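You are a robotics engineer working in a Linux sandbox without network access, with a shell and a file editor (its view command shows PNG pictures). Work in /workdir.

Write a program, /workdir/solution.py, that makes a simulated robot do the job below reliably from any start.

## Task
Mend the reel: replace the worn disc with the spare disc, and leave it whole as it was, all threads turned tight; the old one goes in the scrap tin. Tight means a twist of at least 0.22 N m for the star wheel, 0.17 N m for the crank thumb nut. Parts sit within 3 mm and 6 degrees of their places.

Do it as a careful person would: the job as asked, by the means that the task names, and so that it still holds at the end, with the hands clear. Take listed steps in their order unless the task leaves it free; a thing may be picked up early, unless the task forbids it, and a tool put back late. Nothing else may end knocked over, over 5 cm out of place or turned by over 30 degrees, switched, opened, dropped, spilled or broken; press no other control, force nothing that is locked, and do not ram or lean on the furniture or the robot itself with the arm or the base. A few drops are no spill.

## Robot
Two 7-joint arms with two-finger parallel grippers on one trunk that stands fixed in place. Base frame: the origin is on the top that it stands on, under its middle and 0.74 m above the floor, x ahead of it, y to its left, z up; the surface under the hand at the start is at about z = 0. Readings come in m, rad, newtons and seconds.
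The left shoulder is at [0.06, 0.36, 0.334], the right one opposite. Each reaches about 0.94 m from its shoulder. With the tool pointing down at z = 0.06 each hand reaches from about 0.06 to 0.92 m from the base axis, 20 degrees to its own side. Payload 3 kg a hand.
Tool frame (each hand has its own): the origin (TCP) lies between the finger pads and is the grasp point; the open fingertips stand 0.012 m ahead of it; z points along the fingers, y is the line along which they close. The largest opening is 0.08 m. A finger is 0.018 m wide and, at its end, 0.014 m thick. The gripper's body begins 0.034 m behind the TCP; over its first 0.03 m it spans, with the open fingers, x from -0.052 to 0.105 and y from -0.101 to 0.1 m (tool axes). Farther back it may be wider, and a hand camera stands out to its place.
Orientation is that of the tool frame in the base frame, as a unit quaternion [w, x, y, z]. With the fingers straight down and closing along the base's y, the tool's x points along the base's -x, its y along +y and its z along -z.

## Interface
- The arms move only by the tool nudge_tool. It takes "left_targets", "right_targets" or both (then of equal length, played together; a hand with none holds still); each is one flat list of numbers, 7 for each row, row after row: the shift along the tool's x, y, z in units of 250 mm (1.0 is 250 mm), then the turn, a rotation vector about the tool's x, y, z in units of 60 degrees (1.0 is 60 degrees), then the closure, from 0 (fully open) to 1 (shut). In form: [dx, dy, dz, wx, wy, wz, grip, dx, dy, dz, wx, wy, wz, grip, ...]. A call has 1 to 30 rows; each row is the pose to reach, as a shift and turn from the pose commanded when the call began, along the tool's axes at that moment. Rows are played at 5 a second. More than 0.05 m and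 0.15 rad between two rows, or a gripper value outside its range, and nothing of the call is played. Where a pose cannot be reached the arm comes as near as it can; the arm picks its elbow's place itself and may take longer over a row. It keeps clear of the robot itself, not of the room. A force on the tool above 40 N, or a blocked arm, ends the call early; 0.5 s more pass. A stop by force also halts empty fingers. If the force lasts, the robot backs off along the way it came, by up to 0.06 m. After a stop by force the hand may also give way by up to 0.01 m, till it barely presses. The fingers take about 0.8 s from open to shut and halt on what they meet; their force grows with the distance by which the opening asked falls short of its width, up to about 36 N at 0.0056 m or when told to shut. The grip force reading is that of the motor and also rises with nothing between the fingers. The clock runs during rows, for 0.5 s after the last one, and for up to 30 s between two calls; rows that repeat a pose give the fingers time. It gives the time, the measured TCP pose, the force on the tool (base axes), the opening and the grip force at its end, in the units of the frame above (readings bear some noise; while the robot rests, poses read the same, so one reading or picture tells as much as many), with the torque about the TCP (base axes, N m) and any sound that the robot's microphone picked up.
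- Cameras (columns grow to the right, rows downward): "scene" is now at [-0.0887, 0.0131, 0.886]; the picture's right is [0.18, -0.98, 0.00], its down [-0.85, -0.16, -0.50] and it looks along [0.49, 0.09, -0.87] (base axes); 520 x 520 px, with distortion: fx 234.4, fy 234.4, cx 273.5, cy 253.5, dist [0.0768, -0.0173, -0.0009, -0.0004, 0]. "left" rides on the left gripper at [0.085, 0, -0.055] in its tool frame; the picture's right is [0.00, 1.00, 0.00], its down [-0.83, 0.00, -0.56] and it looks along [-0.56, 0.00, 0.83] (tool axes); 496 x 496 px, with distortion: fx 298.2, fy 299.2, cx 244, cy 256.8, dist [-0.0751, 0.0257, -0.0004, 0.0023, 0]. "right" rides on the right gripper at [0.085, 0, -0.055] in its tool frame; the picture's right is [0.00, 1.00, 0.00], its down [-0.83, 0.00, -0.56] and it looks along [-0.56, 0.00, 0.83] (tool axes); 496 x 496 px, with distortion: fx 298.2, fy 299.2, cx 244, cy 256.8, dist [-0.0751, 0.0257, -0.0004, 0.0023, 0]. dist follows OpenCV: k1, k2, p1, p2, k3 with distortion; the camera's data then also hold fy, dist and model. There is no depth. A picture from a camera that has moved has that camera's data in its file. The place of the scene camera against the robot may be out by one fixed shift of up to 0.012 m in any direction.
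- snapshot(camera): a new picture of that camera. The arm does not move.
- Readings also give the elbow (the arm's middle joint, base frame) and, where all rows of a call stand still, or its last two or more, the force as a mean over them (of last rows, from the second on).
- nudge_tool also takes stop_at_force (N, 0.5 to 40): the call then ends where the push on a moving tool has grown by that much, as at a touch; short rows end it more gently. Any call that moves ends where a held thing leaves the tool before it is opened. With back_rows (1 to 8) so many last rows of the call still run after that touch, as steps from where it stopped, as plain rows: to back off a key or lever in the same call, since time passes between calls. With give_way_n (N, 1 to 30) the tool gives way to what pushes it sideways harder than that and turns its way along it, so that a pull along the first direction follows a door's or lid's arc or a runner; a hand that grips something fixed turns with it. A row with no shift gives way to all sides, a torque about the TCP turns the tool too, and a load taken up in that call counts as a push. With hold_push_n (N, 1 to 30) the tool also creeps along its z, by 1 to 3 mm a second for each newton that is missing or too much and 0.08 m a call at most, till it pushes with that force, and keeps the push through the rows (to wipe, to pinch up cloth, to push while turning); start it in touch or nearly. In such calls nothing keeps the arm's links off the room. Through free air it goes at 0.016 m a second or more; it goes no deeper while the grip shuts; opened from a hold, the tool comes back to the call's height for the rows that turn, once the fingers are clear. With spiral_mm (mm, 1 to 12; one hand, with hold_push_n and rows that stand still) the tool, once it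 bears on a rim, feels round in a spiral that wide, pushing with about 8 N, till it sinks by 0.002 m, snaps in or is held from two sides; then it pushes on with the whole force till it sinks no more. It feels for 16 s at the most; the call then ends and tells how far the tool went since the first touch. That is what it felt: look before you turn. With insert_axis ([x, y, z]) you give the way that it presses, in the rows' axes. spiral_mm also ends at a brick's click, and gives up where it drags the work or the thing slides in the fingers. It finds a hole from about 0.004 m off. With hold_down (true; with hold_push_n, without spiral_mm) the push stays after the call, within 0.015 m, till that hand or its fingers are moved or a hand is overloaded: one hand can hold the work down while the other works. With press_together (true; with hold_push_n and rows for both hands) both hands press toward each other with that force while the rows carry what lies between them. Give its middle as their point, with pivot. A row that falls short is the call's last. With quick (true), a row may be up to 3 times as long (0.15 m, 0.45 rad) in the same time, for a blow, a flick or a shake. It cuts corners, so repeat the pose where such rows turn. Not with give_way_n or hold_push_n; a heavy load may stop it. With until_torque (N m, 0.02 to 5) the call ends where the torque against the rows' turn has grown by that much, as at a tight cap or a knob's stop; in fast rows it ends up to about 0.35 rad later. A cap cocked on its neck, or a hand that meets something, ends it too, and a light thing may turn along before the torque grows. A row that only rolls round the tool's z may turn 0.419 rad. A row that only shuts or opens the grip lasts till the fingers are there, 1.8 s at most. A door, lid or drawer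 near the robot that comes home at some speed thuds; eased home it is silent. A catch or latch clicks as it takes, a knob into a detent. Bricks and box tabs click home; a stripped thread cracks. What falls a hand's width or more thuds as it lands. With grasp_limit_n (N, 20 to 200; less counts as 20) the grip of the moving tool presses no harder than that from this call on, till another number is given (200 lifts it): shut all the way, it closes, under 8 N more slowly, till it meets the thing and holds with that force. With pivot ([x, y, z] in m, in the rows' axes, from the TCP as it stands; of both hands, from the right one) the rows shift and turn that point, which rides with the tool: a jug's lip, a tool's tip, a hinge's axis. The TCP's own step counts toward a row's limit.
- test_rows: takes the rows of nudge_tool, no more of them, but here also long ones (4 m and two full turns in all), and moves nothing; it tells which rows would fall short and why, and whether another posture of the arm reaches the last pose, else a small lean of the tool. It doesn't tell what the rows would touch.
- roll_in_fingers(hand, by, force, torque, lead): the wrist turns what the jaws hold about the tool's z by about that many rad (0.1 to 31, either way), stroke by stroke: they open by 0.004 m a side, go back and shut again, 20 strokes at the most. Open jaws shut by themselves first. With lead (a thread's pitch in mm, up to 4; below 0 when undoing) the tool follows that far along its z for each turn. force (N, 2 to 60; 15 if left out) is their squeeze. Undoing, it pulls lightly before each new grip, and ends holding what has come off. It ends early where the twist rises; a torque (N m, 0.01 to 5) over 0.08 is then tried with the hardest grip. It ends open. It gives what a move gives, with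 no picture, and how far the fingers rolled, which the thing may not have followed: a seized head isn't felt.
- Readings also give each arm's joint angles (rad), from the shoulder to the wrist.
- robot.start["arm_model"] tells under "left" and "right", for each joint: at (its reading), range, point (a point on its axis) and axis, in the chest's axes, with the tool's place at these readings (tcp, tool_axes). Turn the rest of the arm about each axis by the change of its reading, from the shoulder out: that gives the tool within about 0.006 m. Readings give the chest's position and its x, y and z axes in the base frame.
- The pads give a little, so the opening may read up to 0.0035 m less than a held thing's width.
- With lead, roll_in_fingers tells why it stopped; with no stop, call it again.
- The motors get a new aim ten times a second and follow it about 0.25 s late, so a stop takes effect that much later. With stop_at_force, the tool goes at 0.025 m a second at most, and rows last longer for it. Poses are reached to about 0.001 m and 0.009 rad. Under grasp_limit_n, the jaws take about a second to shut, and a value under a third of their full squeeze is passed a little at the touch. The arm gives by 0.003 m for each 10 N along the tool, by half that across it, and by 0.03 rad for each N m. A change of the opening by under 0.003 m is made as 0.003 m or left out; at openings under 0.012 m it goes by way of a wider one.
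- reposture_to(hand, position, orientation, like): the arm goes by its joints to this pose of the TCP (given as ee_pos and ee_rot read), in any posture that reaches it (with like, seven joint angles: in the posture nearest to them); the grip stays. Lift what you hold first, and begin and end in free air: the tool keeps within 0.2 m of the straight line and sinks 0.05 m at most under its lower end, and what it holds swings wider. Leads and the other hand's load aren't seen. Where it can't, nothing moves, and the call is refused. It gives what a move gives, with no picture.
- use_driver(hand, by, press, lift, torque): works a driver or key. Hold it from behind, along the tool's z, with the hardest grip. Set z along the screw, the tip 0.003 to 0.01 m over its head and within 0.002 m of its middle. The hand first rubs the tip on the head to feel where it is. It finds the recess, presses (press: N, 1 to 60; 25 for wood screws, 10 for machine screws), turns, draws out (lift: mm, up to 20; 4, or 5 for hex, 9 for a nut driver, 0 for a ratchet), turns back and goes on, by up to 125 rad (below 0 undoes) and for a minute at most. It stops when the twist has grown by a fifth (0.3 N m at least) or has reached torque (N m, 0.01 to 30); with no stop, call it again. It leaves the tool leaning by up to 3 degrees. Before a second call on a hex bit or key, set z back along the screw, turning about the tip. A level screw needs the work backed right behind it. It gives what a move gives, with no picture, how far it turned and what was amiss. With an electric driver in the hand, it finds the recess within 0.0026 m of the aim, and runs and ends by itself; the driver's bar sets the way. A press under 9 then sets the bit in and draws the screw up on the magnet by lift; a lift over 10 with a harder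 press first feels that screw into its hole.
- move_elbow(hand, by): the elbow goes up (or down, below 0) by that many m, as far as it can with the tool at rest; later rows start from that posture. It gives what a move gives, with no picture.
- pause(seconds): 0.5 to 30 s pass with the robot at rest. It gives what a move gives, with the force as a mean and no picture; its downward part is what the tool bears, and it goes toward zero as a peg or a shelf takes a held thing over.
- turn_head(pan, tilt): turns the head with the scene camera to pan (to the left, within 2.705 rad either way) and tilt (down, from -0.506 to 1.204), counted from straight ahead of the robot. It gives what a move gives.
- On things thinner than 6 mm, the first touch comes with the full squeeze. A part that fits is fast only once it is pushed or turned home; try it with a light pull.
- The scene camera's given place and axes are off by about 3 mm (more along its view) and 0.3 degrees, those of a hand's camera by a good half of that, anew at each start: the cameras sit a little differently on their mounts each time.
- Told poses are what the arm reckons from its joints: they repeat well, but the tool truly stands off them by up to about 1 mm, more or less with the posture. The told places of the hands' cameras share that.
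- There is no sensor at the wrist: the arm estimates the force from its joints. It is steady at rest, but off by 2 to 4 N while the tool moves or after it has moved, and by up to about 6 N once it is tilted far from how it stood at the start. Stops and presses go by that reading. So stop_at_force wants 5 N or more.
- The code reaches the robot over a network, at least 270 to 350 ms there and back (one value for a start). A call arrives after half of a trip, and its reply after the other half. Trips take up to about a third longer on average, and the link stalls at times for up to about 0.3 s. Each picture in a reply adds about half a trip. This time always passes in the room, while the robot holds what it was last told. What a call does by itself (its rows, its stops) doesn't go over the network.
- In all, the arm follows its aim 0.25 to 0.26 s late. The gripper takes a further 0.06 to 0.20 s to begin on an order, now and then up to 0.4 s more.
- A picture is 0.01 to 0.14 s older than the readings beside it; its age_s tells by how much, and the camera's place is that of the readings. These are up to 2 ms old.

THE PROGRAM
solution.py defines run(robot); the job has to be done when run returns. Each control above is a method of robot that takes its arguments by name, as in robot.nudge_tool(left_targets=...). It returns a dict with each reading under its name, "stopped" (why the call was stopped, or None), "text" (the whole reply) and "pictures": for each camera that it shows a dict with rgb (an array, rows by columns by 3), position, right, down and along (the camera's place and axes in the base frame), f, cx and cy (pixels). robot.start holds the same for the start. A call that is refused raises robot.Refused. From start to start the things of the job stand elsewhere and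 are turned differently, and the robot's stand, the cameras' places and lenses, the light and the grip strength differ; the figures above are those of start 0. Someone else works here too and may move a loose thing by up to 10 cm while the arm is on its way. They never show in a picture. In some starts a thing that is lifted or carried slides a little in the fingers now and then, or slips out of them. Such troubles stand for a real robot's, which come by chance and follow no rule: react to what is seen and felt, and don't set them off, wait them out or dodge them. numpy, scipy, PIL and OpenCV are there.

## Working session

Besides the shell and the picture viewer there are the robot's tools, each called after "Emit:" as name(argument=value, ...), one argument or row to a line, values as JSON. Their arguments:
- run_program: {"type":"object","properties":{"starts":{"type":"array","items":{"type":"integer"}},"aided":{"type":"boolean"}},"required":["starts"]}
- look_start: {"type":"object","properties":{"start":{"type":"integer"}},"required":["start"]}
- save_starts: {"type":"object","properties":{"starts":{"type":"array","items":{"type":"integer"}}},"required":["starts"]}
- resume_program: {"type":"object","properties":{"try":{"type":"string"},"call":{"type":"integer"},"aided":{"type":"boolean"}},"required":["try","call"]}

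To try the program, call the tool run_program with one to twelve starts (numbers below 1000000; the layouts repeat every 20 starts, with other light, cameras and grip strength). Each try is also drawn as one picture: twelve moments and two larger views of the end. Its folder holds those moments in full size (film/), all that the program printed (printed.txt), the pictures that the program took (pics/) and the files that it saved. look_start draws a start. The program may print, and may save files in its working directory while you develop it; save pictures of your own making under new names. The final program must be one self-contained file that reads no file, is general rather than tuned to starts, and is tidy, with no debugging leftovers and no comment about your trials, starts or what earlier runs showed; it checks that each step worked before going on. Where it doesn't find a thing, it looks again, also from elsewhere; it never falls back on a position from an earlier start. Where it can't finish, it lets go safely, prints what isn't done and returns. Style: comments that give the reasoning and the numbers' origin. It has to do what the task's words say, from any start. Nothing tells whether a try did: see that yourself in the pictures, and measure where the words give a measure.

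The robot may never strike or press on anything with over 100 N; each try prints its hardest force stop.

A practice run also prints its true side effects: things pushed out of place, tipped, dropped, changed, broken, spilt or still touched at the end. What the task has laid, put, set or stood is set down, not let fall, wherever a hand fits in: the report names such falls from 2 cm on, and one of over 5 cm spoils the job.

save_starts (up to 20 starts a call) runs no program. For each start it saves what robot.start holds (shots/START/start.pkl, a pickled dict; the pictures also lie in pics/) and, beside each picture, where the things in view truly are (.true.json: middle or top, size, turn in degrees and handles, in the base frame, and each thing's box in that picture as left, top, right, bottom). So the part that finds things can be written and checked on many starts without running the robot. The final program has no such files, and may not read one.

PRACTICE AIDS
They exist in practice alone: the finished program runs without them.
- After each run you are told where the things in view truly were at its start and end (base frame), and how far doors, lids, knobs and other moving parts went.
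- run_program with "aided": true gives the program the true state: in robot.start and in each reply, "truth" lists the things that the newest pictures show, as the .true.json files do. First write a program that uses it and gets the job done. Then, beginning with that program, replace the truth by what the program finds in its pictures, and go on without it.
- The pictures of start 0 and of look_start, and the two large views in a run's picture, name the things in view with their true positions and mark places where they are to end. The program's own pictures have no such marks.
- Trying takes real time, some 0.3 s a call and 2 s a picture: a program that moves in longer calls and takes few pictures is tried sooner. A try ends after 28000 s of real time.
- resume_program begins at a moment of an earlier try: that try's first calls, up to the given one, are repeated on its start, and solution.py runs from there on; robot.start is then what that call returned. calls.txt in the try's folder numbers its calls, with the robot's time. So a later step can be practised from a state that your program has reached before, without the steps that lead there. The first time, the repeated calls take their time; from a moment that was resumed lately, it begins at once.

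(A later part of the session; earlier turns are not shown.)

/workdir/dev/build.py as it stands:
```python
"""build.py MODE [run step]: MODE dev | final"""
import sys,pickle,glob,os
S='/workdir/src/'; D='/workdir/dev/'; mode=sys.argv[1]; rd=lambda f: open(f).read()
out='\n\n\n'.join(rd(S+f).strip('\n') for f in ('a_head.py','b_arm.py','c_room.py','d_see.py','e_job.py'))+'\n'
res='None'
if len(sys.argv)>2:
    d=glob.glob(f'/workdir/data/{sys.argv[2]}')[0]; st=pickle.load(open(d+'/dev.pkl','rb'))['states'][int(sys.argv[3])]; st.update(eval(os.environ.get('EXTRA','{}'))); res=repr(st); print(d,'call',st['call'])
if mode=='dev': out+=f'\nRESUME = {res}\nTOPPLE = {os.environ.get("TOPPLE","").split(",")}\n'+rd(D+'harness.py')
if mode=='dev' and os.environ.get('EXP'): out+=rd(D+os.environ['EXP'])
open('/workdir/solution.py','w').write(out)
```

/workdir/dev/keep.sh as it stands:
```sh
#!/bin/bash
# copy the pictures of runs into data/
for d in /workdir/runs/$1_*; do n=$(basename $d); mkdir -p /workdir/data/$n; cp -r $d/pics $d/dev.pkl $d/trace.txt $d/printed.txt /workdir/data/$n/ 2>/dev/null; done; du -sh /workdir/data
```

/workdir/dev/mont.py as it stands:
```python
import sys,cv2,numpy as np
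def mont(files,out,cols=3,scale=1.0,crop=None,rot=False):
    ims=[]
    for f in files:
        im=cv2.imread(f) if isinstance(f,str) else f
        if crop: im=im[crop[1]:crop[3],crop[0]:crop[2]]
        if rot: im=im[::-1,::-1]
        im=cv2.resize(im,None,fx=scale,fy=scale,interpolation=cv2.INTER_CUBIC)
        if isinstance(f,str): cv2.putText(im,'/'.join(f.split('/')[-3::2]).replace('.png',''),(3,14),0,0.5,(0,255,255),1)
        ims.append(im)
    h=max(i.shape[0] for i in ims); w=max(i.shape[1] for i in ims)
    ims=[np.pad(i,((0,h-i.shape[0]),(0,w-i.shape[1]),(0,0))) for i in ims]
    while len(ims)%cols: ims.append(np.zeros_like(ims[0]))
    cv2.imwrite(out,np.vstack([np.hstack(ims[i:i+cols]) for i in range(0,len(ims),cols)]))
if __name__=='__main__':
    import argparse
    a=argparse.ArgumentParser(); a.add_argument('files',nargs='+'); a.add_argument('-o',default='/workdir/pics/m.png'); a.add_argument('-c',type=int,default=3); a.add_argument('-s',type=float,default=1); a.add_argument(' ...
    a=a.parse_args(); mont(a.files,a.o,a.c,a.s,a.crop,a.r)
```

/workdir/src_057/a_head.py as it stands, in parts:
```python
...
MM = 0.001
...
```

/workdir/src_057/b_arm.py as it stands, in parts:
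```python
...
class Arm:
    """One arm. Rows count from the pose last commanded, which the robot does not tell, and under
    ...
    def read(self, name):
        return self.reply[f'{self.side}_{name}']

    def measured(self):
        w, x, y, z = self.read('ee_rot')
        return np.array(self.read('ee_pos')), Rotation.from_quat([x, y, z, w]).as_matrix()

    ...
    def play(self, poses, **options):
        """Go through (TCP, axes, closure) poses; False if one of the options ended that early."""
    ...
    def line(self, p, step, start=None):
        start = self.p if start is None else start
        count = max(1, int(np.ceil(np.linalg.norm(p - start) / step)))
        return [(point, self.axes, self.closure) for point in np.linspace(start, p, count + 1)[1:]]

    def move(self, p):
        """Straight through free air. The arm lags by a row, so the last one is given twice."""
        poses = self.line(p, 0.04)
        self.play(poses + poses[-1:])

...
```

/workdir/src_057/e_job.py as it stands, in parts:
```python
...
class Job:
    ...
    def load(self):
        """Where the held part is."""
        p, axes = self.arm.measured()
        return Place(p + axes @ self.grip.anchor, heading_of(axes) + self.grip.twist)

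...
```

```bash
cd /workdir/dev; cat > x3.py <<'E'
def run(robot):
    arm = Arm.__new__(Arm); arm.robot, arm.side, arm.reply, arm.closure = robot, 'right', robot.start, 1.0; arm.p, arm.axes = arm.measured(); top = arm.p.copy(); z = 0.015
    print(top)
    for step, under, force in ((1.5, 5, 5), (1.5, 5, 5), (1.5, 3, 10), (1.5, 3, 15), (1.5, 3, 25), (1.5, 4, 15), (1.5, 4, 25), (1.5, 4, 35), (1.5, 5, 25), (1.5, 5, 35), (1, 3, 10), (1, 3, 15), (1, 3, 25), (1, 4, 25), (1, 4, 35), (1, 5, 25), (1, 5, 35), (1, 5, 5), (1, 5, 5)):
        near = np.r_[arm.p[:2], z + 5 * MM]
        try: arm.play(arm.line(near, 4 * MM) + arm.line(np.r_[near[:2], z - under * MM], step * MM, near), stop_at_force=force)
        except Trouble as t: pass
        print(step, under, force, (arm.reply['stopped'] or '')[8:85], arm.read('ee_pos')[2], arm.read('force'), arm.read('opening'))
        arm.move(top)
E
EXP=x3.py python build.py dev
```

```text
(no output)
```

Emit:
resume_program(
  try="057_start237",
  call=148,
)

```text
start 237: the program ran to its end; ended at 436 s after 38 calls; force stops 3, the hardest at 40 N; side effects: troll nut is still touched; picture: runs/058_start237/film.png
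truly, at the start (base frame, m): spare disc middle [0.719, -0.126, 0.005], turned 104.0 degrees; drag cover middle [0.55, 0.002, 0.115], turned 0.0 degrees; spacer sleeve middle [0.55, 0.002, 0.141], turned 0.0 degrees; reel crank middle [0.563, 0.002, 0.18], turned 0.0 degrees; star wheel middle [0.552, 0.002, 0.154], turned 0.0 degrees; crank thumb nut middle [0.55, 0.002, 0.177], turned 0.0 degrees; troll scrap top [0.713, 0.086, 0.004], turned -172.0 degrees; leaflet middle [0.53, 0.306, 0.133], turned 4.0 degrees
truly, at the end (base frame, m): spare disc middle [0.719, -0.126, 0.005], turned 104.0 degrees; drag cover middle [0.55, 0.002, 0.115], turned 0.0 degrees; spacer sleeve middle [0.55, 0.002, 0.141], turned 0.0 degrees; reel crank middle [0.563, 0.002, 0.18], turned 0.0 degrees; star wheel middle [0.552, 0.002, 0.154], turned 0.0 degrees; crank thumb nut middle [0.499, -0.1, 0.053], turned 76.0 degrees; troll scrap top [0.713, 0.086, 0.004], turned -172.0 degrees; scrap tin middle [0.713, 0.086, 0.014], turned -172.0 degrees; leaflet middle [0.53, 0.306, 0.133], turned 4.0 degrees
[ 0.5001 -0.0995  0.0602]
1.5 5 5 in row 17 (right hand): the force on the tool changed by as much as was asked 0.0152 [-1.1, 2.3, 0.7] 0.0239
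1.5 5 5 in row 17 (right hand): the force on the tool changed by as much as was asked 0.0151 [-0.3, 0.0, -0.4] 0.0239
1.5 3 10  0.0149 [-4.3, 0.1, 7.5] 0.0239
1.5 3 15  0.0152 [-3.0, 0.6, 7.9] 0.0239
1.5 3 25  0.015 [-0.9, 1.1, 7.4] 0.0239
1.5 4 15 in row 17 (right hand): the force on the tool passed its limit at 40 N (the r 0.0152 [-1.5, 1.0, -0.6] 0.0239
1.5 4 25  0.0151 [-4.1, -0.6, 11.9] 0.0239
1.5 4 35 in row 17 (right hand): the force on the tool passed its limit at 40 N (the r 0.0152 [-0.8, 1.2, 0.1] 0.0239
1.5 5 25  0.0152 [-3.8, -1.1, 12.2] 0.0239
1.5 5 35  0.0149 [-6.0, -0.1, 13.0] 0.0239
1 3 10 in row 19 (right hand): the force on the tool changed by as much as was asked 0.0153 [-2.0, 1.6, -0.7] 0.0239
1 3 15  0.0152 [-2.3, 0.1, 7.6] 0.0239
1 3 25 in row 17 (right hand): the force on the tool passed its limit at 40 N (the r 0.0153 [-1.6, 1.9, -0.5] 0.0239
1 4 25  0.0152 [-3.7, 0.4, 9.4] 0.0239
1 4 35  0.015 [-3.1, -0.5, 9.4] 0.0239
1 5 25  0.0154 [-4.9, -0.5, 14.1] 0.0239
1 5 35  0.0151 [-4.6, -2.1, 12.0] 0.0239
1 5 5 in row 20 (right hand): the force on the tool changed by as much as was asked 0.0152 [-1.1, -0.1, 0.6] 0.0239
1 5 5 in row 20 (right hand): the force on the tool changed by as much as was asked 0.0152 [-1.5, 2.1, 0.3] 0.0239
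```

```bash
cd /workdir/dev; python build.py final; cmp ../solution.py final_057.py && echo restored
```

```text
restored
```

Emit:
run_program(
  starts=[244,245,246,247,248,249,250,251,252,253,254,255],
)

```text
start 244: the program ran to its end; ended at 1444 s after 647 calls; force stops 0; side effects: none; picture: runs/059_start244/film.png
truly, at the start (base frame, m): spare disc middle [0.699, -0.135, 0.005], turned -60.0 degrees; drag cover middle [0.55, 0.002, 0.115], turned 0.0 degrees; spacer sleeve middle [0.55, 0.002, 0.141], turned 0.0 degrees; reel crank middle [0.563, 0.002, 0.18], turned 0.0 degrees; star wheel middle [0.552, 0.002, 0.154], turned 0.0 degrees; crank thumb nut middle [0.55, 0.002, 0.177], turned 0.0 degrees; troll scrap top [0.712, 0.055, 0.004], turned 11.0 degrees; leaflet middle [0.642, 0.305, 0.133], turned 2.0 degrees
truly, at the end (base frame, m): spare disc middle [0.55, 0.002, 0.101], turned 159.0 degrees; drag cover middle [0.55, 0.002, 0.115], turned -30.0 degrees; reel crank middle [0.563, 0.002, 0.18], turned 0.0 degrees; star wheel middle [0.548, 0.001, 0.154], turned -146.0 degrees; crank thumb nut middle [0.55, 0.002, 0.177], turned 81.0 degrees; worn disc middle [0.711, 0.056, 0.009], turned 147.0 degrees; troll scrap top [0.712, 0.055, 0.004], turned 11.0 degrees; scrap tin middle [0.712, 0.055, 0.014], turned 11.0 degrees; leaflet middle [0.642, 0.305, 0.133], turned 2.0 degrees
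The star wheel is tight at 0.77 N m.
The thumb nut is tight at 0.61 N m.
The reel is mended, and the worn disc is in the tin.

start 245: the program ran to its end; ended at 1660 s after 753 calls; force stops 0; side effects: none; picture: runs/059_start245/film.png
truly, at the start (base frame, m): spare disc middle [0.283, -0.096, 0.005], turned 169.0 degrees; drag cover middle [0.352, 0.1, 0.115], turned -90.0 degrees; reel crank middle [0.352, 0.087, 0.18], turned -90.0 degrees; star wheel middle [0.352, 0.098, 0.154], turned -90.0 degrees; crank thumb nut middle [0.352, 0.1, 0.177], turned -90.0 degrees; troll scrap top [0.424, -0.036, 0.004], turned -97.0 degrees; leaflet middle [0.65, 0.019, 0.133], turned -96.0 degrees
truly, at the end (base frame, m): drag cover middle [0.352, 0.1, 0.115], turned -85.0 degrees; reel crank middle [0.352, 0.087, 0.18], turned -90.0 degrees; star wheel middle [0.351, 0.102, 0.154], turned 122.0 degrees; crank thumb nut middle [0.352, 0.1, 0.177], turned -3.0 degrees; worn disc middle [0.422, -0.035, 0.009], turned 122.0 degrees; troll scrap top [0.424, -0.036, 0.004], turned -97.0 degrees; leaflet middle [0.65, 0.019, 0.133], turned -96.0 degrees; scrap tin middle [0.424, -0.036, 0.014], turned -97.0 degrees
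Setback: a part slipped out of the fingers
Setback: the pressure plate is not where it was
Setback: the pressure plate had to be brought into the open
Setback: the pressure plate had to be brought into the open
The star wheel is tight at 0.68 N m.
The thumb nut is tight at 0.38 N m.
The reel is mended, and the worn disc is in the tin.

start 246: the program ran to its end; ended at 1456 s after 647 calls; force stops 0; side effects: none; picture: runs/059_start246/film.png
truly, at the start (base frame, m): spare disc middle [0.607, -0.113, 0.005], turned 160.0 degrees; drag cover middle [0.55, 0.002, 0.115], turned 0.0 degrees; spacer sleeve middle [0.55, 0.002, 0.141], turned 0.0 degrees; reel crank middle [0.563, 0.002, 0.18], turned 0.0 degrees; star wheel middle [0.552, 0.002, 0.154], turned 0.0 degrees; crank thumb nut middle [0.55, 0.002, 0.177], turned 0.0 degrees; troll scrap top [0.718, -0.011, 0.004], turned -12.0 degrees; leaflet middle [0.539, 0.29, 0.133], turned 4.0 degrees
truly, at the end (base frame, m): spare disc middle [0.551, 0.002, 0.101], turned 21.0 degrees; drag cover middle [0.55, 0.002, 0.115], turned 10.0 degrees; spacer sleeve middle [0.55, 0.002, 0.141], turned 9.0 degrees; reel crank middle [0.563, 0.002, 0.18], turned 0.0 degrees; star wheel middle [0.548, 0.001, 0.154], turned -146.0 degrees; crank thumb nut middle [0.55, 0.002, 0.177], turned 70.0 degrees; worn disc middle [0.717, -0.01, 0.009], turned 143.0 degrees; troll scrap top [0.718, -0.011, 0.004], turned -12.0 degrees; scrap tin middle [0.718, -0.011, 0.014], turned -12.0 degrees; leaflet middle [0.539, 0.29, 0.133], turned 4.0 degrees
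Setback: the spare disc is not where it was
The star wheel is tight at 0.73 N m.
The thumb nut is tight at 0.33 N m.
The reel is mended, and the worn disc is in the tin.

start 247: the program ran to its end; ended at 1380 s after 631 calls; force stops 0; side effects: none; picture: runs/059_start247/film.png
truly, at the start (base frame, m): spare disc middle [0.272, 0.026, 0.005], turned 23.0 degrees; drag cover middle [0.352, 0.1, 0.115], turned -90.0 degrees; reel crank middle [0.352, 0.087, 0.18], turned -90.0 degrees; star wheel middle [0.352, 0.098, 0.154], turned -90.0 degrees; crank thumb nut middle [0.352, 0.1, 0.177], turned -90.0 degrees; troll scrap top [0.256, -0.161, 0.004], turned -147.0 degrees; leaflet middle [0.62, 0.01, 0.133], turned -75.0 degrees
truly, at the end (base frame, m): drag cover middle [0.352, 0.1, 0.115], turned -90.0 degrees; reel crank middle [0.352, 0.087, 0.18], turned -90.0 degrees; star wheel middle [0.351, 0.102, 0.154], turned 125.0 degrees; crank thumb nut middle [0.352, 0.1, 0.177], turned -8.0 degrees; worn disc middle [0.256, -0.163, 0.009], turned 102.0 degrees; troll scrap top [0.256, -0.161, 0.004], turned -147.0 degrees; scrap tin middle [0.256, -0.161, 0.014], turned -147.0 degrees; leaflet middle [0.62, 0.01, 0.133], turned -75.0 degrees
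The star wheel is tight at 0.68 N m.
The thumb nut is tight at 0.43 N m.
The reel is mended, and the worn disc is in the tin.

start 248: the program ran to its end; ended at 1424 s after 626 calls; force stops 0; side effects: none; picture: runs/059_start248/film.png
truly, at the start (base frame, m): spare disc middle [0.304, -0.159, 0.005], turned 125.0 degrees; drag cover middle [0.302, 0.15, 0.115], turned -90.0 degrees; reel crank middle [0.302, 0.137, 0.18], turned -90.0 degrees; star wheel middle [0.302, 0.148, 0.154], turned -90.0 degrees; crank thumb nut middle [0.302, 0.15, 0.177], turned -90.0 degrees; troll scrap top [0.31, -0.026, 0.004], turned 117.0 degrees; leaflet middle [0.559, 0.063, 0.133], turned -89.0 degrees
truly, at the end (base frame, m): drag cover middle [0.301, 0.15, 0.115], turned -91.0 degrees; reel crank middle [0.302, 0.137, 0.18], turned -90.0 degrees; star wheel middle [0.303, 0.152, 0.154], turned 53.0 degrees; crank thumb nut middle [0.302, 0.15, 0.177], turned 1.0 degrees; worn disc middle [0.298, -0.03, 0.009], turned -50.0 degrees; troll scrap top [0.31, -0.026, 0.004], turned 117.0 degrees; scrap tin middle [0.31, -0.026, 0.014], turned 117.0 degrees; leaflet middle [0.559, 0.063, 0.133], turned -89.0 degrees
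The star wheel is tight at 0.73 N m.
The thumb nut is tight at 0.41 N m.
The reel is mended, and the worn disc is in the tin.

start 249: the program ran to its end; ended at 1446 s after 659 calls; force stops 0; side effects: none; picture: runs/059_start249/film.png
truly, at the start (base frame, m): spare disc middle [0.332, 0.005, 0.005], turned -41.0 degrees; drag cover middle [0.302, 0.15, 0.115], turned -90.0 degrees; reel crank middle [0.302, 0.137, 0.18], turned -90.0 degrees; star wheel middle [0.302, 0.148, 0.154], turned -90.0 degrees; crank thumb nut middle [0.302, 0.15, 0.177], turned -90.0 degrees; troll scrap top [0.378, -0.116, 0.004], turned -75.0 degrees; scrap tin middle [0.378, -0.116, 0.014], turned -75.0 degrees; leaflet middle [0.572, 0.197, 0.133], turned -86.0 degrees
truly, at the end (base frame, m): spare disc middle [0.301, 0.151, 0.101], turned 47.0 degrees; drag cover middle [0.302, 0.15, 0.115], turned -80.0 degrees; spacer sleeve middle [0.302, 0.15, 0.141], turned 6.0 degrees; reel crank middle [0.301, 0.137, 0.18], turned -90.0 degrees; star wheel middle [0.304, 0.151, 0.154], turned 38.0 degrees; crank thumb nut middle [0.302, 0.15, 0.177], turned -2.0 degrees; worn disc middle [0.377, -0.118, 0.009], turned -53.0 degrees; troll scrap top [0.378, -0.116, 0.004], turned -75.0 degrees; scrap tin middle [0.378, -0.116, 0.014], turned -75.0 degrees; leaflet middle [0.572, 0.197, 0.133], turned -86.0 degrees
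The star wheel is tight at 0.89 N m.
The thumb nut is tight at 0.34 N m.
The reel is mended, and the worn disc is in the tin.

start 250: the program ran to its end; ended at 1411 s after 652 calls; force stops 0; side effects: none; picture: runs/059_start250/film.png
truly, at the start (base frame, m): spare disc middle [0.258, -0.078, 0.005], turned 153.0 degrees; drag cover middle [0.352, 0.1, 0.115], turned -90.0 degrees; reel crank middle [0.352, 0.087, 0.18], turned -90.0 degrees; star wheel middle [0.352, 0.098, 0.154], turned -90.0 degrees; crank thumb nut middle [0.352, 0.1, 0.177], turned -90.0 degrees; troll scrap top [0.387, -0.055, 0.004], turned 122.0 degrees; leaflet middle [0.62, 0.169, 0.133], turned -94.0 degrees; scrap tin middle [0.387, -0.055, 0.014], turned 122.0 degrees
truly, at the end (base frame, m): drag cover middle [0.352, 0.1, 0.115], turned -94.0 degrees; reel crank middle [0.352, 0.087, 0.18], turned -90.0 degrees; star wheel middle [0.351, 0.102, 0.154], turned 126.0 degrees; crank thumb nut middle [0.352, 0.1, 0.177], turned -23.0 degrees; worn disc middle [0.391, -0.054, 0.009], turned 0.0 degrees; troll scrap top [0.387, -0.055, 0.004], turned 122.0 degrees; scrap tin middle [0.387, -0.055, 0.014], turned 122.0 degrees; leaflet middle [0.62, 0.169, 0.133], turned -94.0 degrees
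Setback: a part slipped out of the fingers
The star wheel is tight at 0.64 N m.
The thumb nut is tight at 0.53 N m.
The reel is mended, and the worn disc is in the tin.

start 251: the program ran to its end; ended at 1482 s after 666 calls; force stops 0; side effects: none; picture: runs/059_start251/film.png
truly, at the start (base frame, m): spare disc middle [0.282, 0.08, 0.005], turned 166.0 degrees; drag cover middle [0.352, 0.1, 0.115], turned -90.0 degrees; reel crank middle [0.352, 0.087, 0.18], turned -90.0 degrees; star wheel middle [0.352, 0.098, 0.154], turned -90.0 degrees; crank thumb nut middle [0.352, 0.1, 0.177], turned -90.0 degrees; troll scrap top [0.365, -0.131, 0.004], turned -166.0 degrees; leaflet middle [0.639, 0.096, 0.133], turned -83.0 degrees; scrap tin middle [0.365, -0.131, 0.014], turned -166.0 degrees
truly, at the end (base frame, m): drag cover middle [0.352, 0.1, 0.115], turned -10.0 degrees; reel crank middle [0.352, 0.087, 0.18], turned -90.0 degrees; star wheel middle [0.351, 0.102, 0.154], turned 110.0 degrees; crank thumb nut middle [0.352, 0.1, 0.177], turned -6.0 degrees; worn disc middle [0.364, -0.133, 0.009], turned -128.0 degrees; troll scrap top [0.365, -0.131, 0.004], turned -166.0 degrees; scrap tin middle [0.365, -0.131, 0.014], turned -166.0 degrees; leaflet middle [0.639, 0.096, 0.133], turned -83.0 degrees
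Setback: the cover is not where it was
The star wheel is tight at 0.83 N m.
The thumb nut is tight at 0.37 N m.
The reel is mended, and the worn disc is in the tin.

start 252: the program ran to its end; ended at 1533 s after 695 calls; force stops 0; side effects: none; picture: runs/059_start252/film.png
truly, at the start (base frame, m): spare disc middle [0.414, 0.0, 0.005], turned -119.0 degrees; drag cover middle [0.352, 0.2, 0.115], turned -90.0 degrees; reel crank middle [0.352, 0.187, 0.18], turned -90.0 degrees; star wheel middle [0.352, 0.198, 0.154], turned -90.0 degrees; crank thumb nut middle [0.352, 0.2, 0.177], turned -90.0 degrees; troll scrap top [0.247, -0.135, 0.004], turned -29.0 degrees; leaflet middle [0.622, 0.323, 0.133], turned -97.0 degrees
truly, at the end (base frame, m): drag cover middle [0.352, 0.199, 0.115], turned -91.0 degrees; reel crank middle [0.352, 0.187, 0.18], turned -90.0 degrees; star wheel middle [0.351, 0.202, 0.154], turned 126.0 degrees; crank thumb nut middle [0.352, 0.2, 0.177], turned -24.0 degrees; worn disc middle [0.245, -0.136, 0.009], turned -5.0 degrees; troll scrap top [0.247, -0.135, 0.004], turned -29.0 degrees; scrap tin middle [0.247, -0.135, 0.014], turned -29.0 degrees
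The star wheel is tight at 0.72 N m.
Setback: a part slipped out of the fingers
The thumb nut is tight at 0.39 N m.
The reel is mended, and the worn disc is in the tin.

start 253: the program ran to its end; ended at 1405 s after 625 calls; force stops 0; side effects: none; picture: runs/059_start253/film.png
truly, at the start (base frame, m): spare disc middle [0.32, -0.103, 0.005], turned -94.0 degrees; drag cover middle [0.352, 0.1, 0.115], turned -90.0 degrees; reel crank middle [0.352, 0.087, 0.18], turned -90.0 degrees; star wheel middle [0.352, 0.098, 0.154], turned -90.0 degrees; crank thumb nut middle [0.352, 0.1, 0.177], turned -90.0 degrees; troll scrap top [0.443, -0.056, 0.004], turned 98.0 degrees; leaflet middle [0.657, 0.139, 0.133], turned -89.0 degrees; scrap tin middle [0.443, -0.056, 0.014], turned 98.0 degrees
truly, at the end (base frame, m): drag cover middle [0.352, 0.1, 0.115], turned -89.0 degrees; spacer sleeve middle [0.352, 0.1, 0.141], turned -36.0 degrees; reel crank middle [0.352, 0.087, 0.18], turned -90.0 degrees; star wheel middle [0.351, 0.102, 0.154], turned 124.0 degrees; crank thumb nut middle [0.352, 0.1, 0.177], turned -9.0 degrees; worn disc middle [0.453, -0.053, 0.009], turned -14.0 degrees; troll scrap top [0.443, -0.056, 0.004], turned 98.0 degrees; scrap tin middle [0.443, -0.056, 0.014], turned 98.0 degrees; leaflet middle [0.657, 0.139, 0.133], turned -89.0 degrees
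The star wheel is tight at 0.84 N m.
The thumb nut is tight at 0.39 N m.
The reel is mended, and the worn disc is in the tin.

start 254: the program ran to its end; ended at 1412 s after 627 calls; force stops 0; side effects: none; picture: runs/059_start254/film.png
truly, at the start (base frame, m): spare disc middle [0.745, 0.009, 0.005], turned -89.0 degrees; drag cover middle [0.55, 0.002, 0.115], turned 0.0 degrees; spacer sleeve middle [0.55, 0.002, 0.141], turned 0.0 degrees; reel crank middle [0.563, 0.002, 0.18], turned 0.0 degrees; star wheel middle [0.552, 0.002, 0.154], turned 0.0 degrees; crank thumb nut middle [0.55, 0.002, 0.177], turned 0.0 degrees; troll scrap top [0.879, -0.131, 0.004], turned 176.0 degrees; leaflet middle [0.546, 0.27, 0.133], turned -7.0 degrees
truly, at the end (base frame, m): spare disc middle [0.55, 0.002, 0.101], turned 112.0 degrees; drag cover middle [0.55, 0.002, 0.115], turned 10.0 degrees; spacer sleeve middle [0.551, 0.002, 0.141], turned 47.0 degrees; reel crank middle [0.563, 0.002, 0.18], turned 0.0 degrees; star wheel middle [0.548, 0.001, 0.154], turned -145.0 degrees; crank thumb nut middle [0.55, 0.002, 0.177], turned 92.0 degrees; worn disc middle [0.879, -0.13, 0.009], turned 112.0 degrees; troll scrap top [0.879, -0.131, 0.004], turned 176.0 degrees; scrap tin middle [0.879, -0.131, 0.014], turned 176.0 degrees
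The star wheel is tight at 0.75 N m.
The thumb nut is tight at 0.29 N m.
The reel is mended, and the worn disc is in the tin.

start 255: the program ran to its end; ended at 1427 s after 643 calls; force stops 0; side effects: none; picture: runs/059_start255/film.png
truly, at the start (base frame, m): spare disc middle [0.667, 0.029, 0.005], turned 87.0 degrees; drag cover middle [0.55, 0.002, 0.115], turned 0.0 degrees; spacer sleeve middle [0.55, 0.002, 0.141], turned 0.0 degrees; reel crank middle [0.563, 0.002, 0.18], turned 0.0 degrees; star wheel middle [0.552, 0.002, 0.154], turned 0.0 degrees; crank thumb nut middle [0.55, 0.002, 0.177], turned 0.0 degrees; troll scrap top [0.601, -0.104, 0.004], turned -156.0 degrees; leaflet middle [0.589, 0.256, 0.133], turned -16.0 degrees; scrap tin middle [0.601, -0.104, 0.014], turned -156.0 degrees
truly, at the end (base frame, m): spare disc middle [0.551, 0.002, 0.101], turned -55.0 degrees; drag cover middle [0.55, 0.002, 0.115], turned 0.0 degrees; spacer sleeve middle [0.55, 0.002, 0.141], turned 0.0 degrees; reel crank middle [0.563, 0.002, 0.18], turned 0.0 degrees; star wheel middle [0.548, 0.001, 0.154], turned -147.0 degrees; crank thumb nut middle [0.55, 0.002, 0.177], turned 80.0 degrees; worn disc middle [0.594, -0.097, 0.009], turned 169.0 degrees; troll scrap top [0.601, -0.104, 0.004], turned -156.0 degrees; scrap tin middle [0.601, -0.104, 0.014], turned -156.0 degrees; leaflet middle [0.589, 0.256, 0.133], turned -16.0 degrees
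The star wheel is tight at 0.81 N m.
The thumb nut is tight at 0.39 N m.
The reel is mended, and the worn disc is in the tin.
```

```bash
cd /workdir/dev; ./keep.sh 059; cmp ../solution.py ../runs/059_start255/solution.py && cmp ../solution.py ../runs/057_start232/solution.py && echo "same file"; python lint.py; grep -n -i "open(\|pickle\|truth\|debug\|trial\|earlier run\|todo:" ../solution.py
cat ../runs/057_*/printed.txt ../runs/059_*/printed.txt | grep Setback | cut -c1-70 | sort | uniq -c
grep -l "slipped" ../runs/057_*/printed.txt ../runs/059_*/printed.txt | wc -l
for p in "star wheel" "thumb nut"; do cat ../runs/057_*/printed.txt ../runs/059_*/printed.txt | grep "$p is tight" | awk '{print $(NF-2)}' | sort -n | sed -n '1p;$p' | tr '\n' ' '; echo $p; done
python - <<'E'
import cv2,glob
from mont import mont
ims=[]
for d in sorted(glob.glob('/workdir/runs/059_*')):
    im=cv2.imread(d+'/film.png')[600:1000,120:520]; im=cv2.resize(im[20:320,60:360],(375,375)); cv2.putText(im,d[-3:],(2,16),0,0.6,(0,255,255),2); ims.append(im)
mont(ims,'/workdir/pics/m.png',4)
E
```

```text
3.2G	/workdir/data
same file
     10 Setback: a part slipped out of the fingers
      1 Setback: the arm was stopped in row 16 (right hand): the force on the 
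      2 Setback: the cover is not where it was
      1 Setback: the crank had to be brought into the open
      2 Setback: the pressure plate had to be brought into the open
      1 Setback: the pressure plate is not where it was
      2 Setback: the spare disc is not where it was
      1 Setback: the star wheel is not where it was
      1 Setback: the star wheel sits awry in the fingers
7
0.54 0.89 star wheel
0.29 0.63 thumb nut
```

View /workdir/pics/m.png

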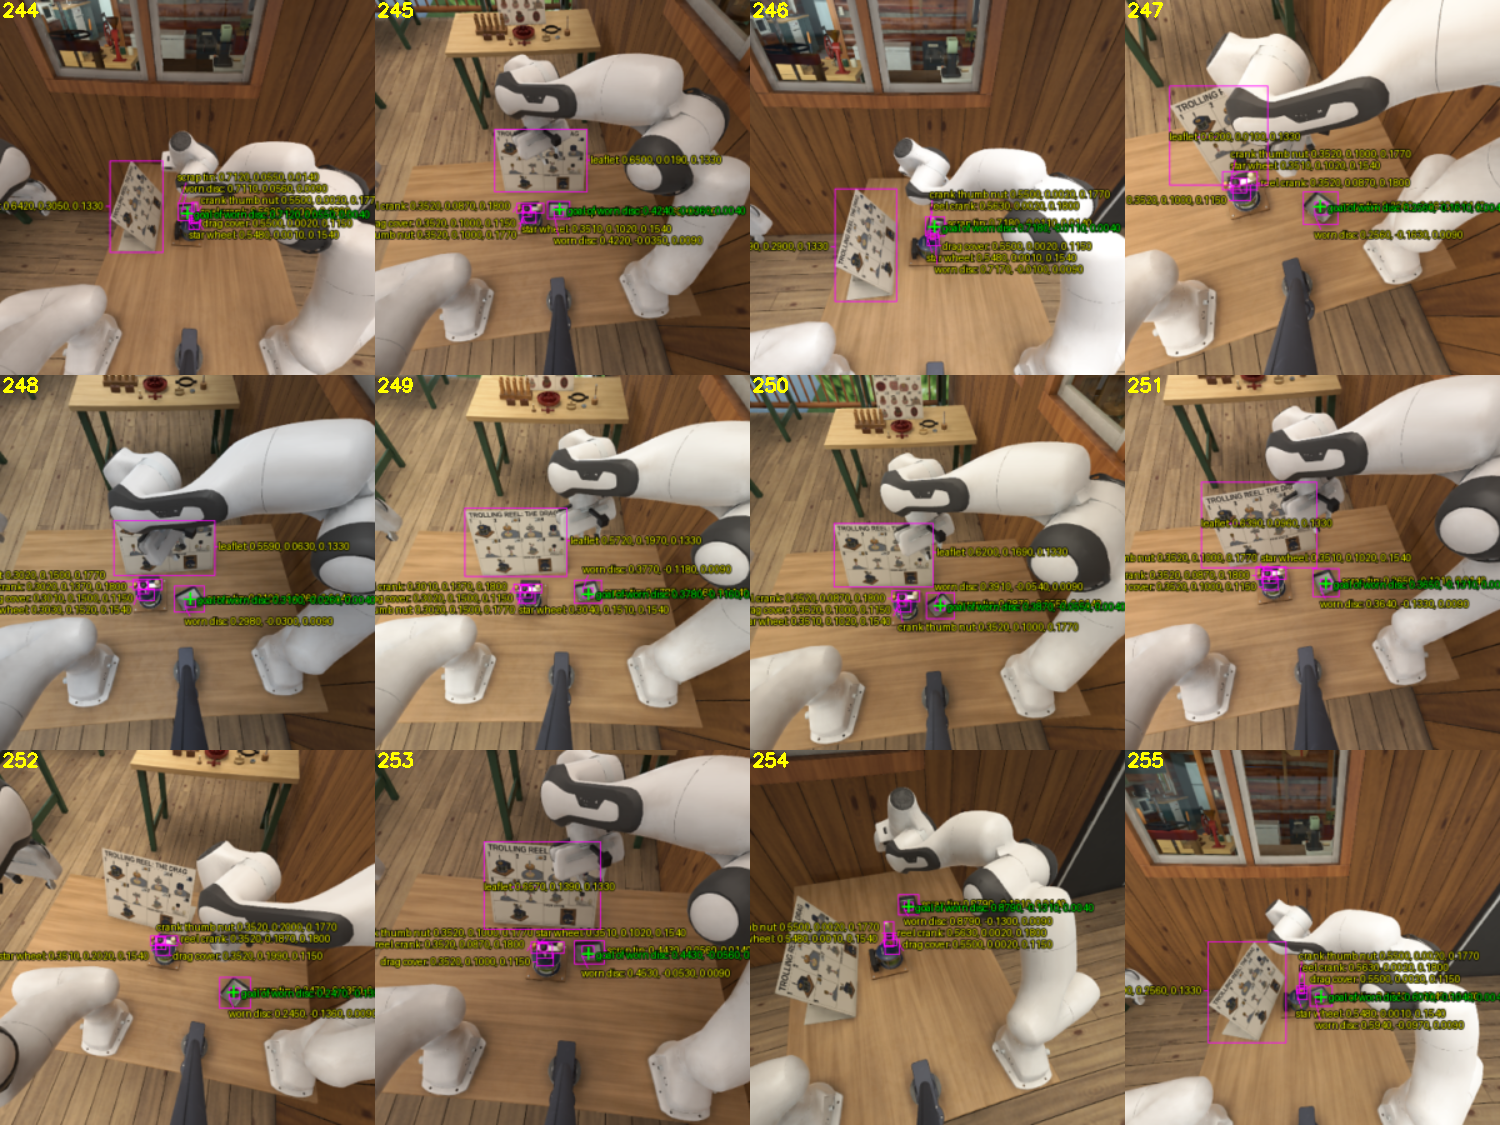

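```bash
cd /workdir/dev; python - <<'E'
import pickle,glob,re
for d in sorted(glob.glob('/workdir/data/05[56]_*')):
    q=[x for x in pickle.load(open(d+'/dev.pkl','rb'))['queries'] if 'star wheel' in x['truth']]
    first=[x['truth']['star wheel'] for x in q][0]; last=[x['truth']['star wheel'] for x in q][-1]
    y0=first['yaw'] if first['centre'][2]>0.1 else -90
    if last['centre'][2]<0.1: continue
    print(d[-12:], 'off', round((last['yaw']-y0+36)%72-36))
    L=open(d+'/trace.txt').read().split('\n'); i=max(k for k,l in enumerate(L) if l.startswith('STEP') and 'fit star' in l)
    n=0
    for l in L[i:]:
        if 'start_thread/' in l and ('slide_on' in l or 'start_thread/move' in l or 'start_thread/turn' in l):
            print('    ',re.sub(r'l changed by.*','STOP',l)[:135])
        if 'tighten' in l: break
E
```

```text
055_start203 off -1
     409 t968 start_thread/slide_on/lower/touch_down p 353.8 95.3 174.4 h 15.9 F -0.2 2.0 1.4 Tz 0.24 w 45.6 ff 35.4 STOP
     410 t970 start_thread/slide_on/lower/touch_down p 353.2 95.5 170.3 h 15.9 F 0.0 2.1 0.9 Tz 0.23 w 45.6 ff 35.3 STOP
     411 t972 fit/start_thread/move p 353.2 95.5 170.3 h 15.9 F -0.8 1.2 3.5 Tz 0.26 w 45.6 ff 35.1  
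     412 t978 fit/start_thread/turn p 353.2 103.8 169.5 h 159.5 F -2.3 2.0 3.5 Tz 0.12 w 45.6 ff 35.2  
055_start204 off -3
     454 t1046 start_thread/slide_on/lower/touch_down p 553.6 -1.8 174.9 h 33.2 F -0.4 -0.8 -0.2 Tz 0.15 w 45.5 ff 33.6 STOP
     455 t1048 start_thread/slide_on/lower/touch_down p 553.7 -1.8 174.9 h 33.2 F -0.3 -0.9 -0.2 Tz 0.14 w 45.5 ff 33.2 STOP
     456 t1055 fit/start_thread/slide_on/spiral/push p 553.1 -2.3 170.7 h 33.2 F 1.5 -0.4 0.6 Tz 0.18 w 45.5 ff 33.2 2 (right hand): it sank
     457 t1056 start_thread/slide_on/lower/touch_down p 553.1 -2.3 170.7 h 33.2 F 1.2 -0.3 0.5 Tz 0.17 w 45.5 ff 33.5 STOP
     458 t1058 fit/start_thread/move p 553.1 -2.3 170.7 h 33.2 F 0.4 -1.1 2.6 Tz 0.17 w 45.5 ff 33.7  
     459 t1064 fit/start_thread/turn p 550.5 5.6 170.4 h 176.9 F 1.8 0.4 2.5 Tz -0.02 w 45.5 ff 32.9  
055_start209 off -5
     458 t1063 start_thread/slide_on/lower/touch_down p 303.2 145.7 175.5 h 15.6 F 0.3 -1.3 2.9 Tz 0.03 w 44.9 ff 43.0 STOP
     459 t1065 start_thread/slide_on/lower/touch_down p 303.1 145.7 175.5 h 15.6 F 0.7 -1.4 3.0 Tz 0.01 w 44.9 ff 43.0 STOP
     460 t1072 fit/start_thread/slide_on/spiral/push p 304.3 145.9 171.4 h 16.1 F -0.8 0.0 2.0 Tz -0.02 w 44.8 ff 42.1 2 (right hand): it sa
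     461 t1074 start_thread/slide_on/lower/touch_down p 304.3 145.9 171.4 h 16.1 F -0.8 -0.6 2.2 Tz -0.03 w 44.8 ff 42.3 STOP
     462 t1075 fit/start_thread/move p 304.3 145.9 171.4 h 16.1 F -1.2 -1.6 4.5 Tz -0.04 w 44.8 ff 42.5  
     463 t1081 fit/start_thread/turn p 301.3 154.6 170.5 h 160.0 F 1.0 0.4 4.6 Tz -0.11 w 44.8 ff 42.2  
055_start212 off -1
     485 t1065 start_thread/slide_on/lower/touch_down p 353.8 196.3 174.5 h 15.6 F -0.6 -0.2 1.6 Tz 0.05 w 45.2 ff 38.3 STOP
     486 t1067 start_thread/slide_on/lower/touch_down p 353.8 196.4 174.5 h 15.6 F -0.8 -0.4 1.3 Tz 0.04 w 45.2 ff 38.5 STOP
     487 t1073 fit/start_thread/slide_on/spiral/push p 353.1 195.8 170.4 h 15.9 F -0.2 -0.1 1.8 Tz 0.07 w 45.2 ff 38.5 2 (right hand): it sa
     488 t1075 start_thread/slide_on/lower/touch_down p 353.1 195.8 170.4 h 15.9 F -0.3 -1.0 1.9 Tz 0.06 w 45.2 ff 38.4 STOP
     489 t1076 fit/start_thread/move p 353.1 195.8 170.4 h 15.9 F -0.8 -1.9 4.1 Tz 0.07 w 45.2 ff 38.2  
     490 t1082 fit/start_thread/turn p 353.5 204.2 169.7 h 159.7 F -0.4 0.7 4.3 Tz 0.01 w 45.2 ff 38.5  
055_start213 off -2
     410 t924 start_thread/slide_on/lower/touch_down p 353.4 95.5 170.5 h 16.0 F 0.0 -0.6 1.4 Tz 0.16 w 45.5 ff 34.7 STOP
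     411 t926 fit/start_thread/move p 353.4 95.5 170.5 h 16.0 F -0.6 -1.9 4.3 Tz 0.15 w 45.5 ff 34.8  
     412 t932 fit/start_thread/turn p 354.2 103.6 169.8 h 160.1 F -1.5 -0.1 3.1 Tz 0.28 w 45.5 ff 34.7  
055_start214 off -1
     489 t1101 start_thread/slide_on/lower/touch_down p 553.3 -1.7 174.9 h 33.2 F -0.1 -0.9 0.0 Tz 0.08 w 45.5 ff 38.3 STOP
     490 t1102 start_thread/slide_on/lower/touch_down p 553.3 -1.7 174.9 h 33.2 F -0.2 -0.8 0.1 Tz 0.05 w 45.5 ff 38.3 STOP
     491 t1110 fit/start_thread/slide_on/spiral/push p 552.4 -1.9 170.8 h 33.2 F -0.2 -0.6 1.1 Tz -0.01 w 45.5 ff 38.6 2 (right hand): it sa
     492 t1111 start_thread/slide_on/lower/touch_down p 552.4 -1.9 170.8 h 33.2 F -0.4 -0.4 0.6 Tz 0.01 w 45.5 ff 38.7 STOP
     493 t1112 fit/start_thread/move p 552.4 -1.9 170.8 h 33.2 F -1.1 -0.8 2.9 Tz -0.01 w 45.5 ff 38.4  
     494 t1118 fit/start_thread/turn p 551.1 6.2 170.0 h 177.3 F -0.7 -2.5 2.8 Tz 0.0 w 45.5 ff 38.0  
055_start215 off -1
     464 t1064 start_thread/slide_on/lower/touch_down p 553.6 -2.1 174.5 h 34.0 F 1.3 -2.5 1.2 Tz -0.08 w 45.4 ff 38.0 STOP
     465 t1066 start_thread/slide_on/lower/touch_down p 553.6 -2.1 174.5 h 34.0 F 1.4 -2.4 1.0 Tz -0.13 w 45.4 ff 38.4 STOP
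     466 t1072 fit/start_thread/slide_on/spiral/push p 552.9 -2.1 170.1 h 34.4 F -0.8 -2.0 1.0 Tz -0.15 w 45.4 ff 38.4 2 (right hand): it sa
     467 t1073 start_thread/slide_on/lower/touch_down p 552.9 -2.1 170.1 h 34.4 F -0.8 -2.3 1.7 Tz -0.14 w 45.4 ff 38.7 STOP
     468 t1075 fit/start_thread/move p 552.9 -2.1 170.1 h 34.4 F -1.5 -2.9 3.9 Tz -0.14 w 45.4 ff 38.6  
     469 t1081 fit/start_thread/turn p 550.3 5.9 169.3 h 178.3 F 2.2 -3.3 4.0 Tz 0.0 w 45.4 ff 38.3  
055_start216 off -2
     417 t959 start_thread/slide_on/lower/touch_down p 304.5 145.9 174.5 h 15.7 F -1.3 1.7 0.5 Tz 0.1 w 45.4 ff 43.7 STOP
     418 t961 start_thread/slide_on/lower/touch_down p 304.5 146.0 174.5 h 15.7 F -1.4 1.4 0.7 Tz 0.03 w 45.4 ff 43.6 STOP
     419 t967 fit/start_thread/slide_on/spiral/push p 304.0 145.9 170.6 h 15.7 F -0.5 1.5 0.5 Tz 0.0 w 45.4 ff 43.9 2 (right hand): it sank 
     420 t969 start_thread/slide_on/lower/touch_down p 304.0 145.9 170.6 h 15.7 F -0.3 1.2 0.5 Tz 0.0 w 45.4 ff 43.9 STOP
     421 t970 fit/start_thread/move p 304.0 145.9 170.6 h 15.7 F -0.6 0.1 3.1 Tz 0.01 w 45.4 ff 44.0  
     422 t976 fit/start_thread/turn p 303.1 154.1 169.9 h 159.3 F -1.7 1.0 1.9 Tz 0.03 w 45.4 ff 43.6  
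055_start217 off -2
     648 t1394 start_thread/slide_on/lower/touch_down p 553.7 -0.1 175.1 h 33.8 F 1.2 -0.5 1.0 Tz -0.11 w 45.1 ff 44.7 STOP
     649 t1395 start_thread/slide_on/lower/touch_down p 553.8 -0.1 175.1 h 33.8 F 1.4 -0.7 0.7 Tz -0.12 w 45.1 ff 44.2 STOP
     650 t1402 fit/start_thread/slide_on/spiral/push p 553.3 -0.9 170.9 h 34.0 F 2.7 -2.0 1.6 Tz -0.09 w 45.1 ff 45.3 2 (right hand): it san
     651 t1404 start_thread/slide_on/lower/touch_down p 553.3 -0.9 170.9 h 34.0 F 2.3 -2.0 1.4 Tz -0.08 w 45.1 ff 44.1 STOP
     652 t1405 fit/start_thread/move p 553.3 -0.9 170.9 h 34.0 F 1.7 -2.5 3.6 Tz -0.08 w 45.1 ff 44.7  
     653 t1411 fit/start_thread/turn p 550.0 6.9 169.7 h 177.8 F 2.2 2.1 0.1 Tz -0.08 w 45.1 ff 44.3  
055_start218 off 0
     431 t999 start_thread/slide_on/lower/touch_down p 303.2 46.0 170.2 h 15.9 F 2.0 -0.5 1.6 Tz 0.11 w 45.5 ff 39.0 STOP
     432 t1000 fit/start_thread/move p 303.2 46.0 170.2 h 15.9 F 0.9 -2.3 5.4 Tz 0.14 w 45.5 ff 39.3  
     433 t1006 fit/start_thread/turn p 303.5 54.2 169.4 h 159.9 F 3.5 -1.3 4.4 Tz 0.01 w 45.5 ff 39.0  
055_start219 off -1
     412 t960 start_thread/slide_on/lower/touch_down p 353.7 96.1 174.6 h 16.1 F -0.1 0.9 0.5 Tz 0.08 w 45.5 ff 38.3 STOP
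     413 t962 start_thread/slide_on/lower/touch_down p 353.8 96.1 174.5 h 16.1 F 0.5 0.2 0.3 Tz 0.03 w 45.5 ff 38.3 STOP
     414 t971 fit/start_thread/slide_on/spiral/push p 353.1 95.8 170.3 h 15.4 F 0.7 0.4 -0.8 Tz 0.08 w 45.5 ff 38.2 2 (right hand): it sank 
     415 t973 start_thread/slide_on/lower/touch_down p 353.1 95.8 170.3 h 15.4 F 0.9 0.3 -0.9 Tz 0.08 w 45.5 ff 38.3 STOP
     416 t974 fit/start_thread/move p 353.1 95.8 170.3 h 15.4 F 0.4 -0.7 1.5 Tz 0.08 w 45.5 ff 38.9  
     417 t980 fit/start_thread/turn p 353.9 104.0 169.7 h 159.3 F -0.6 1.3 2.0 Tz 0.08 w 45.5 ff 38.6  
056_start200 off -2
     212 t1512 start_thread/slide_on/lower/touch_down p 353.6 95.3 170.2 h 15.6 F 3.1 1.1 2.1 Tz 0.09 w 45.5 ff 40.6 STOP
     213 t1514 fit/start_thread/move p 353.6 95.3 170.2 h 15.6 F 2.5 0.1 4.8 Tz 0.08 w 45.5 ff 40.4  
     214 t1520 fit/start_thread/turn p 353.8 103.5 169.5 h 159.9 F 1.7 2.6 6.2 Tz 0.07 w 45.5 ff 41.1  
```

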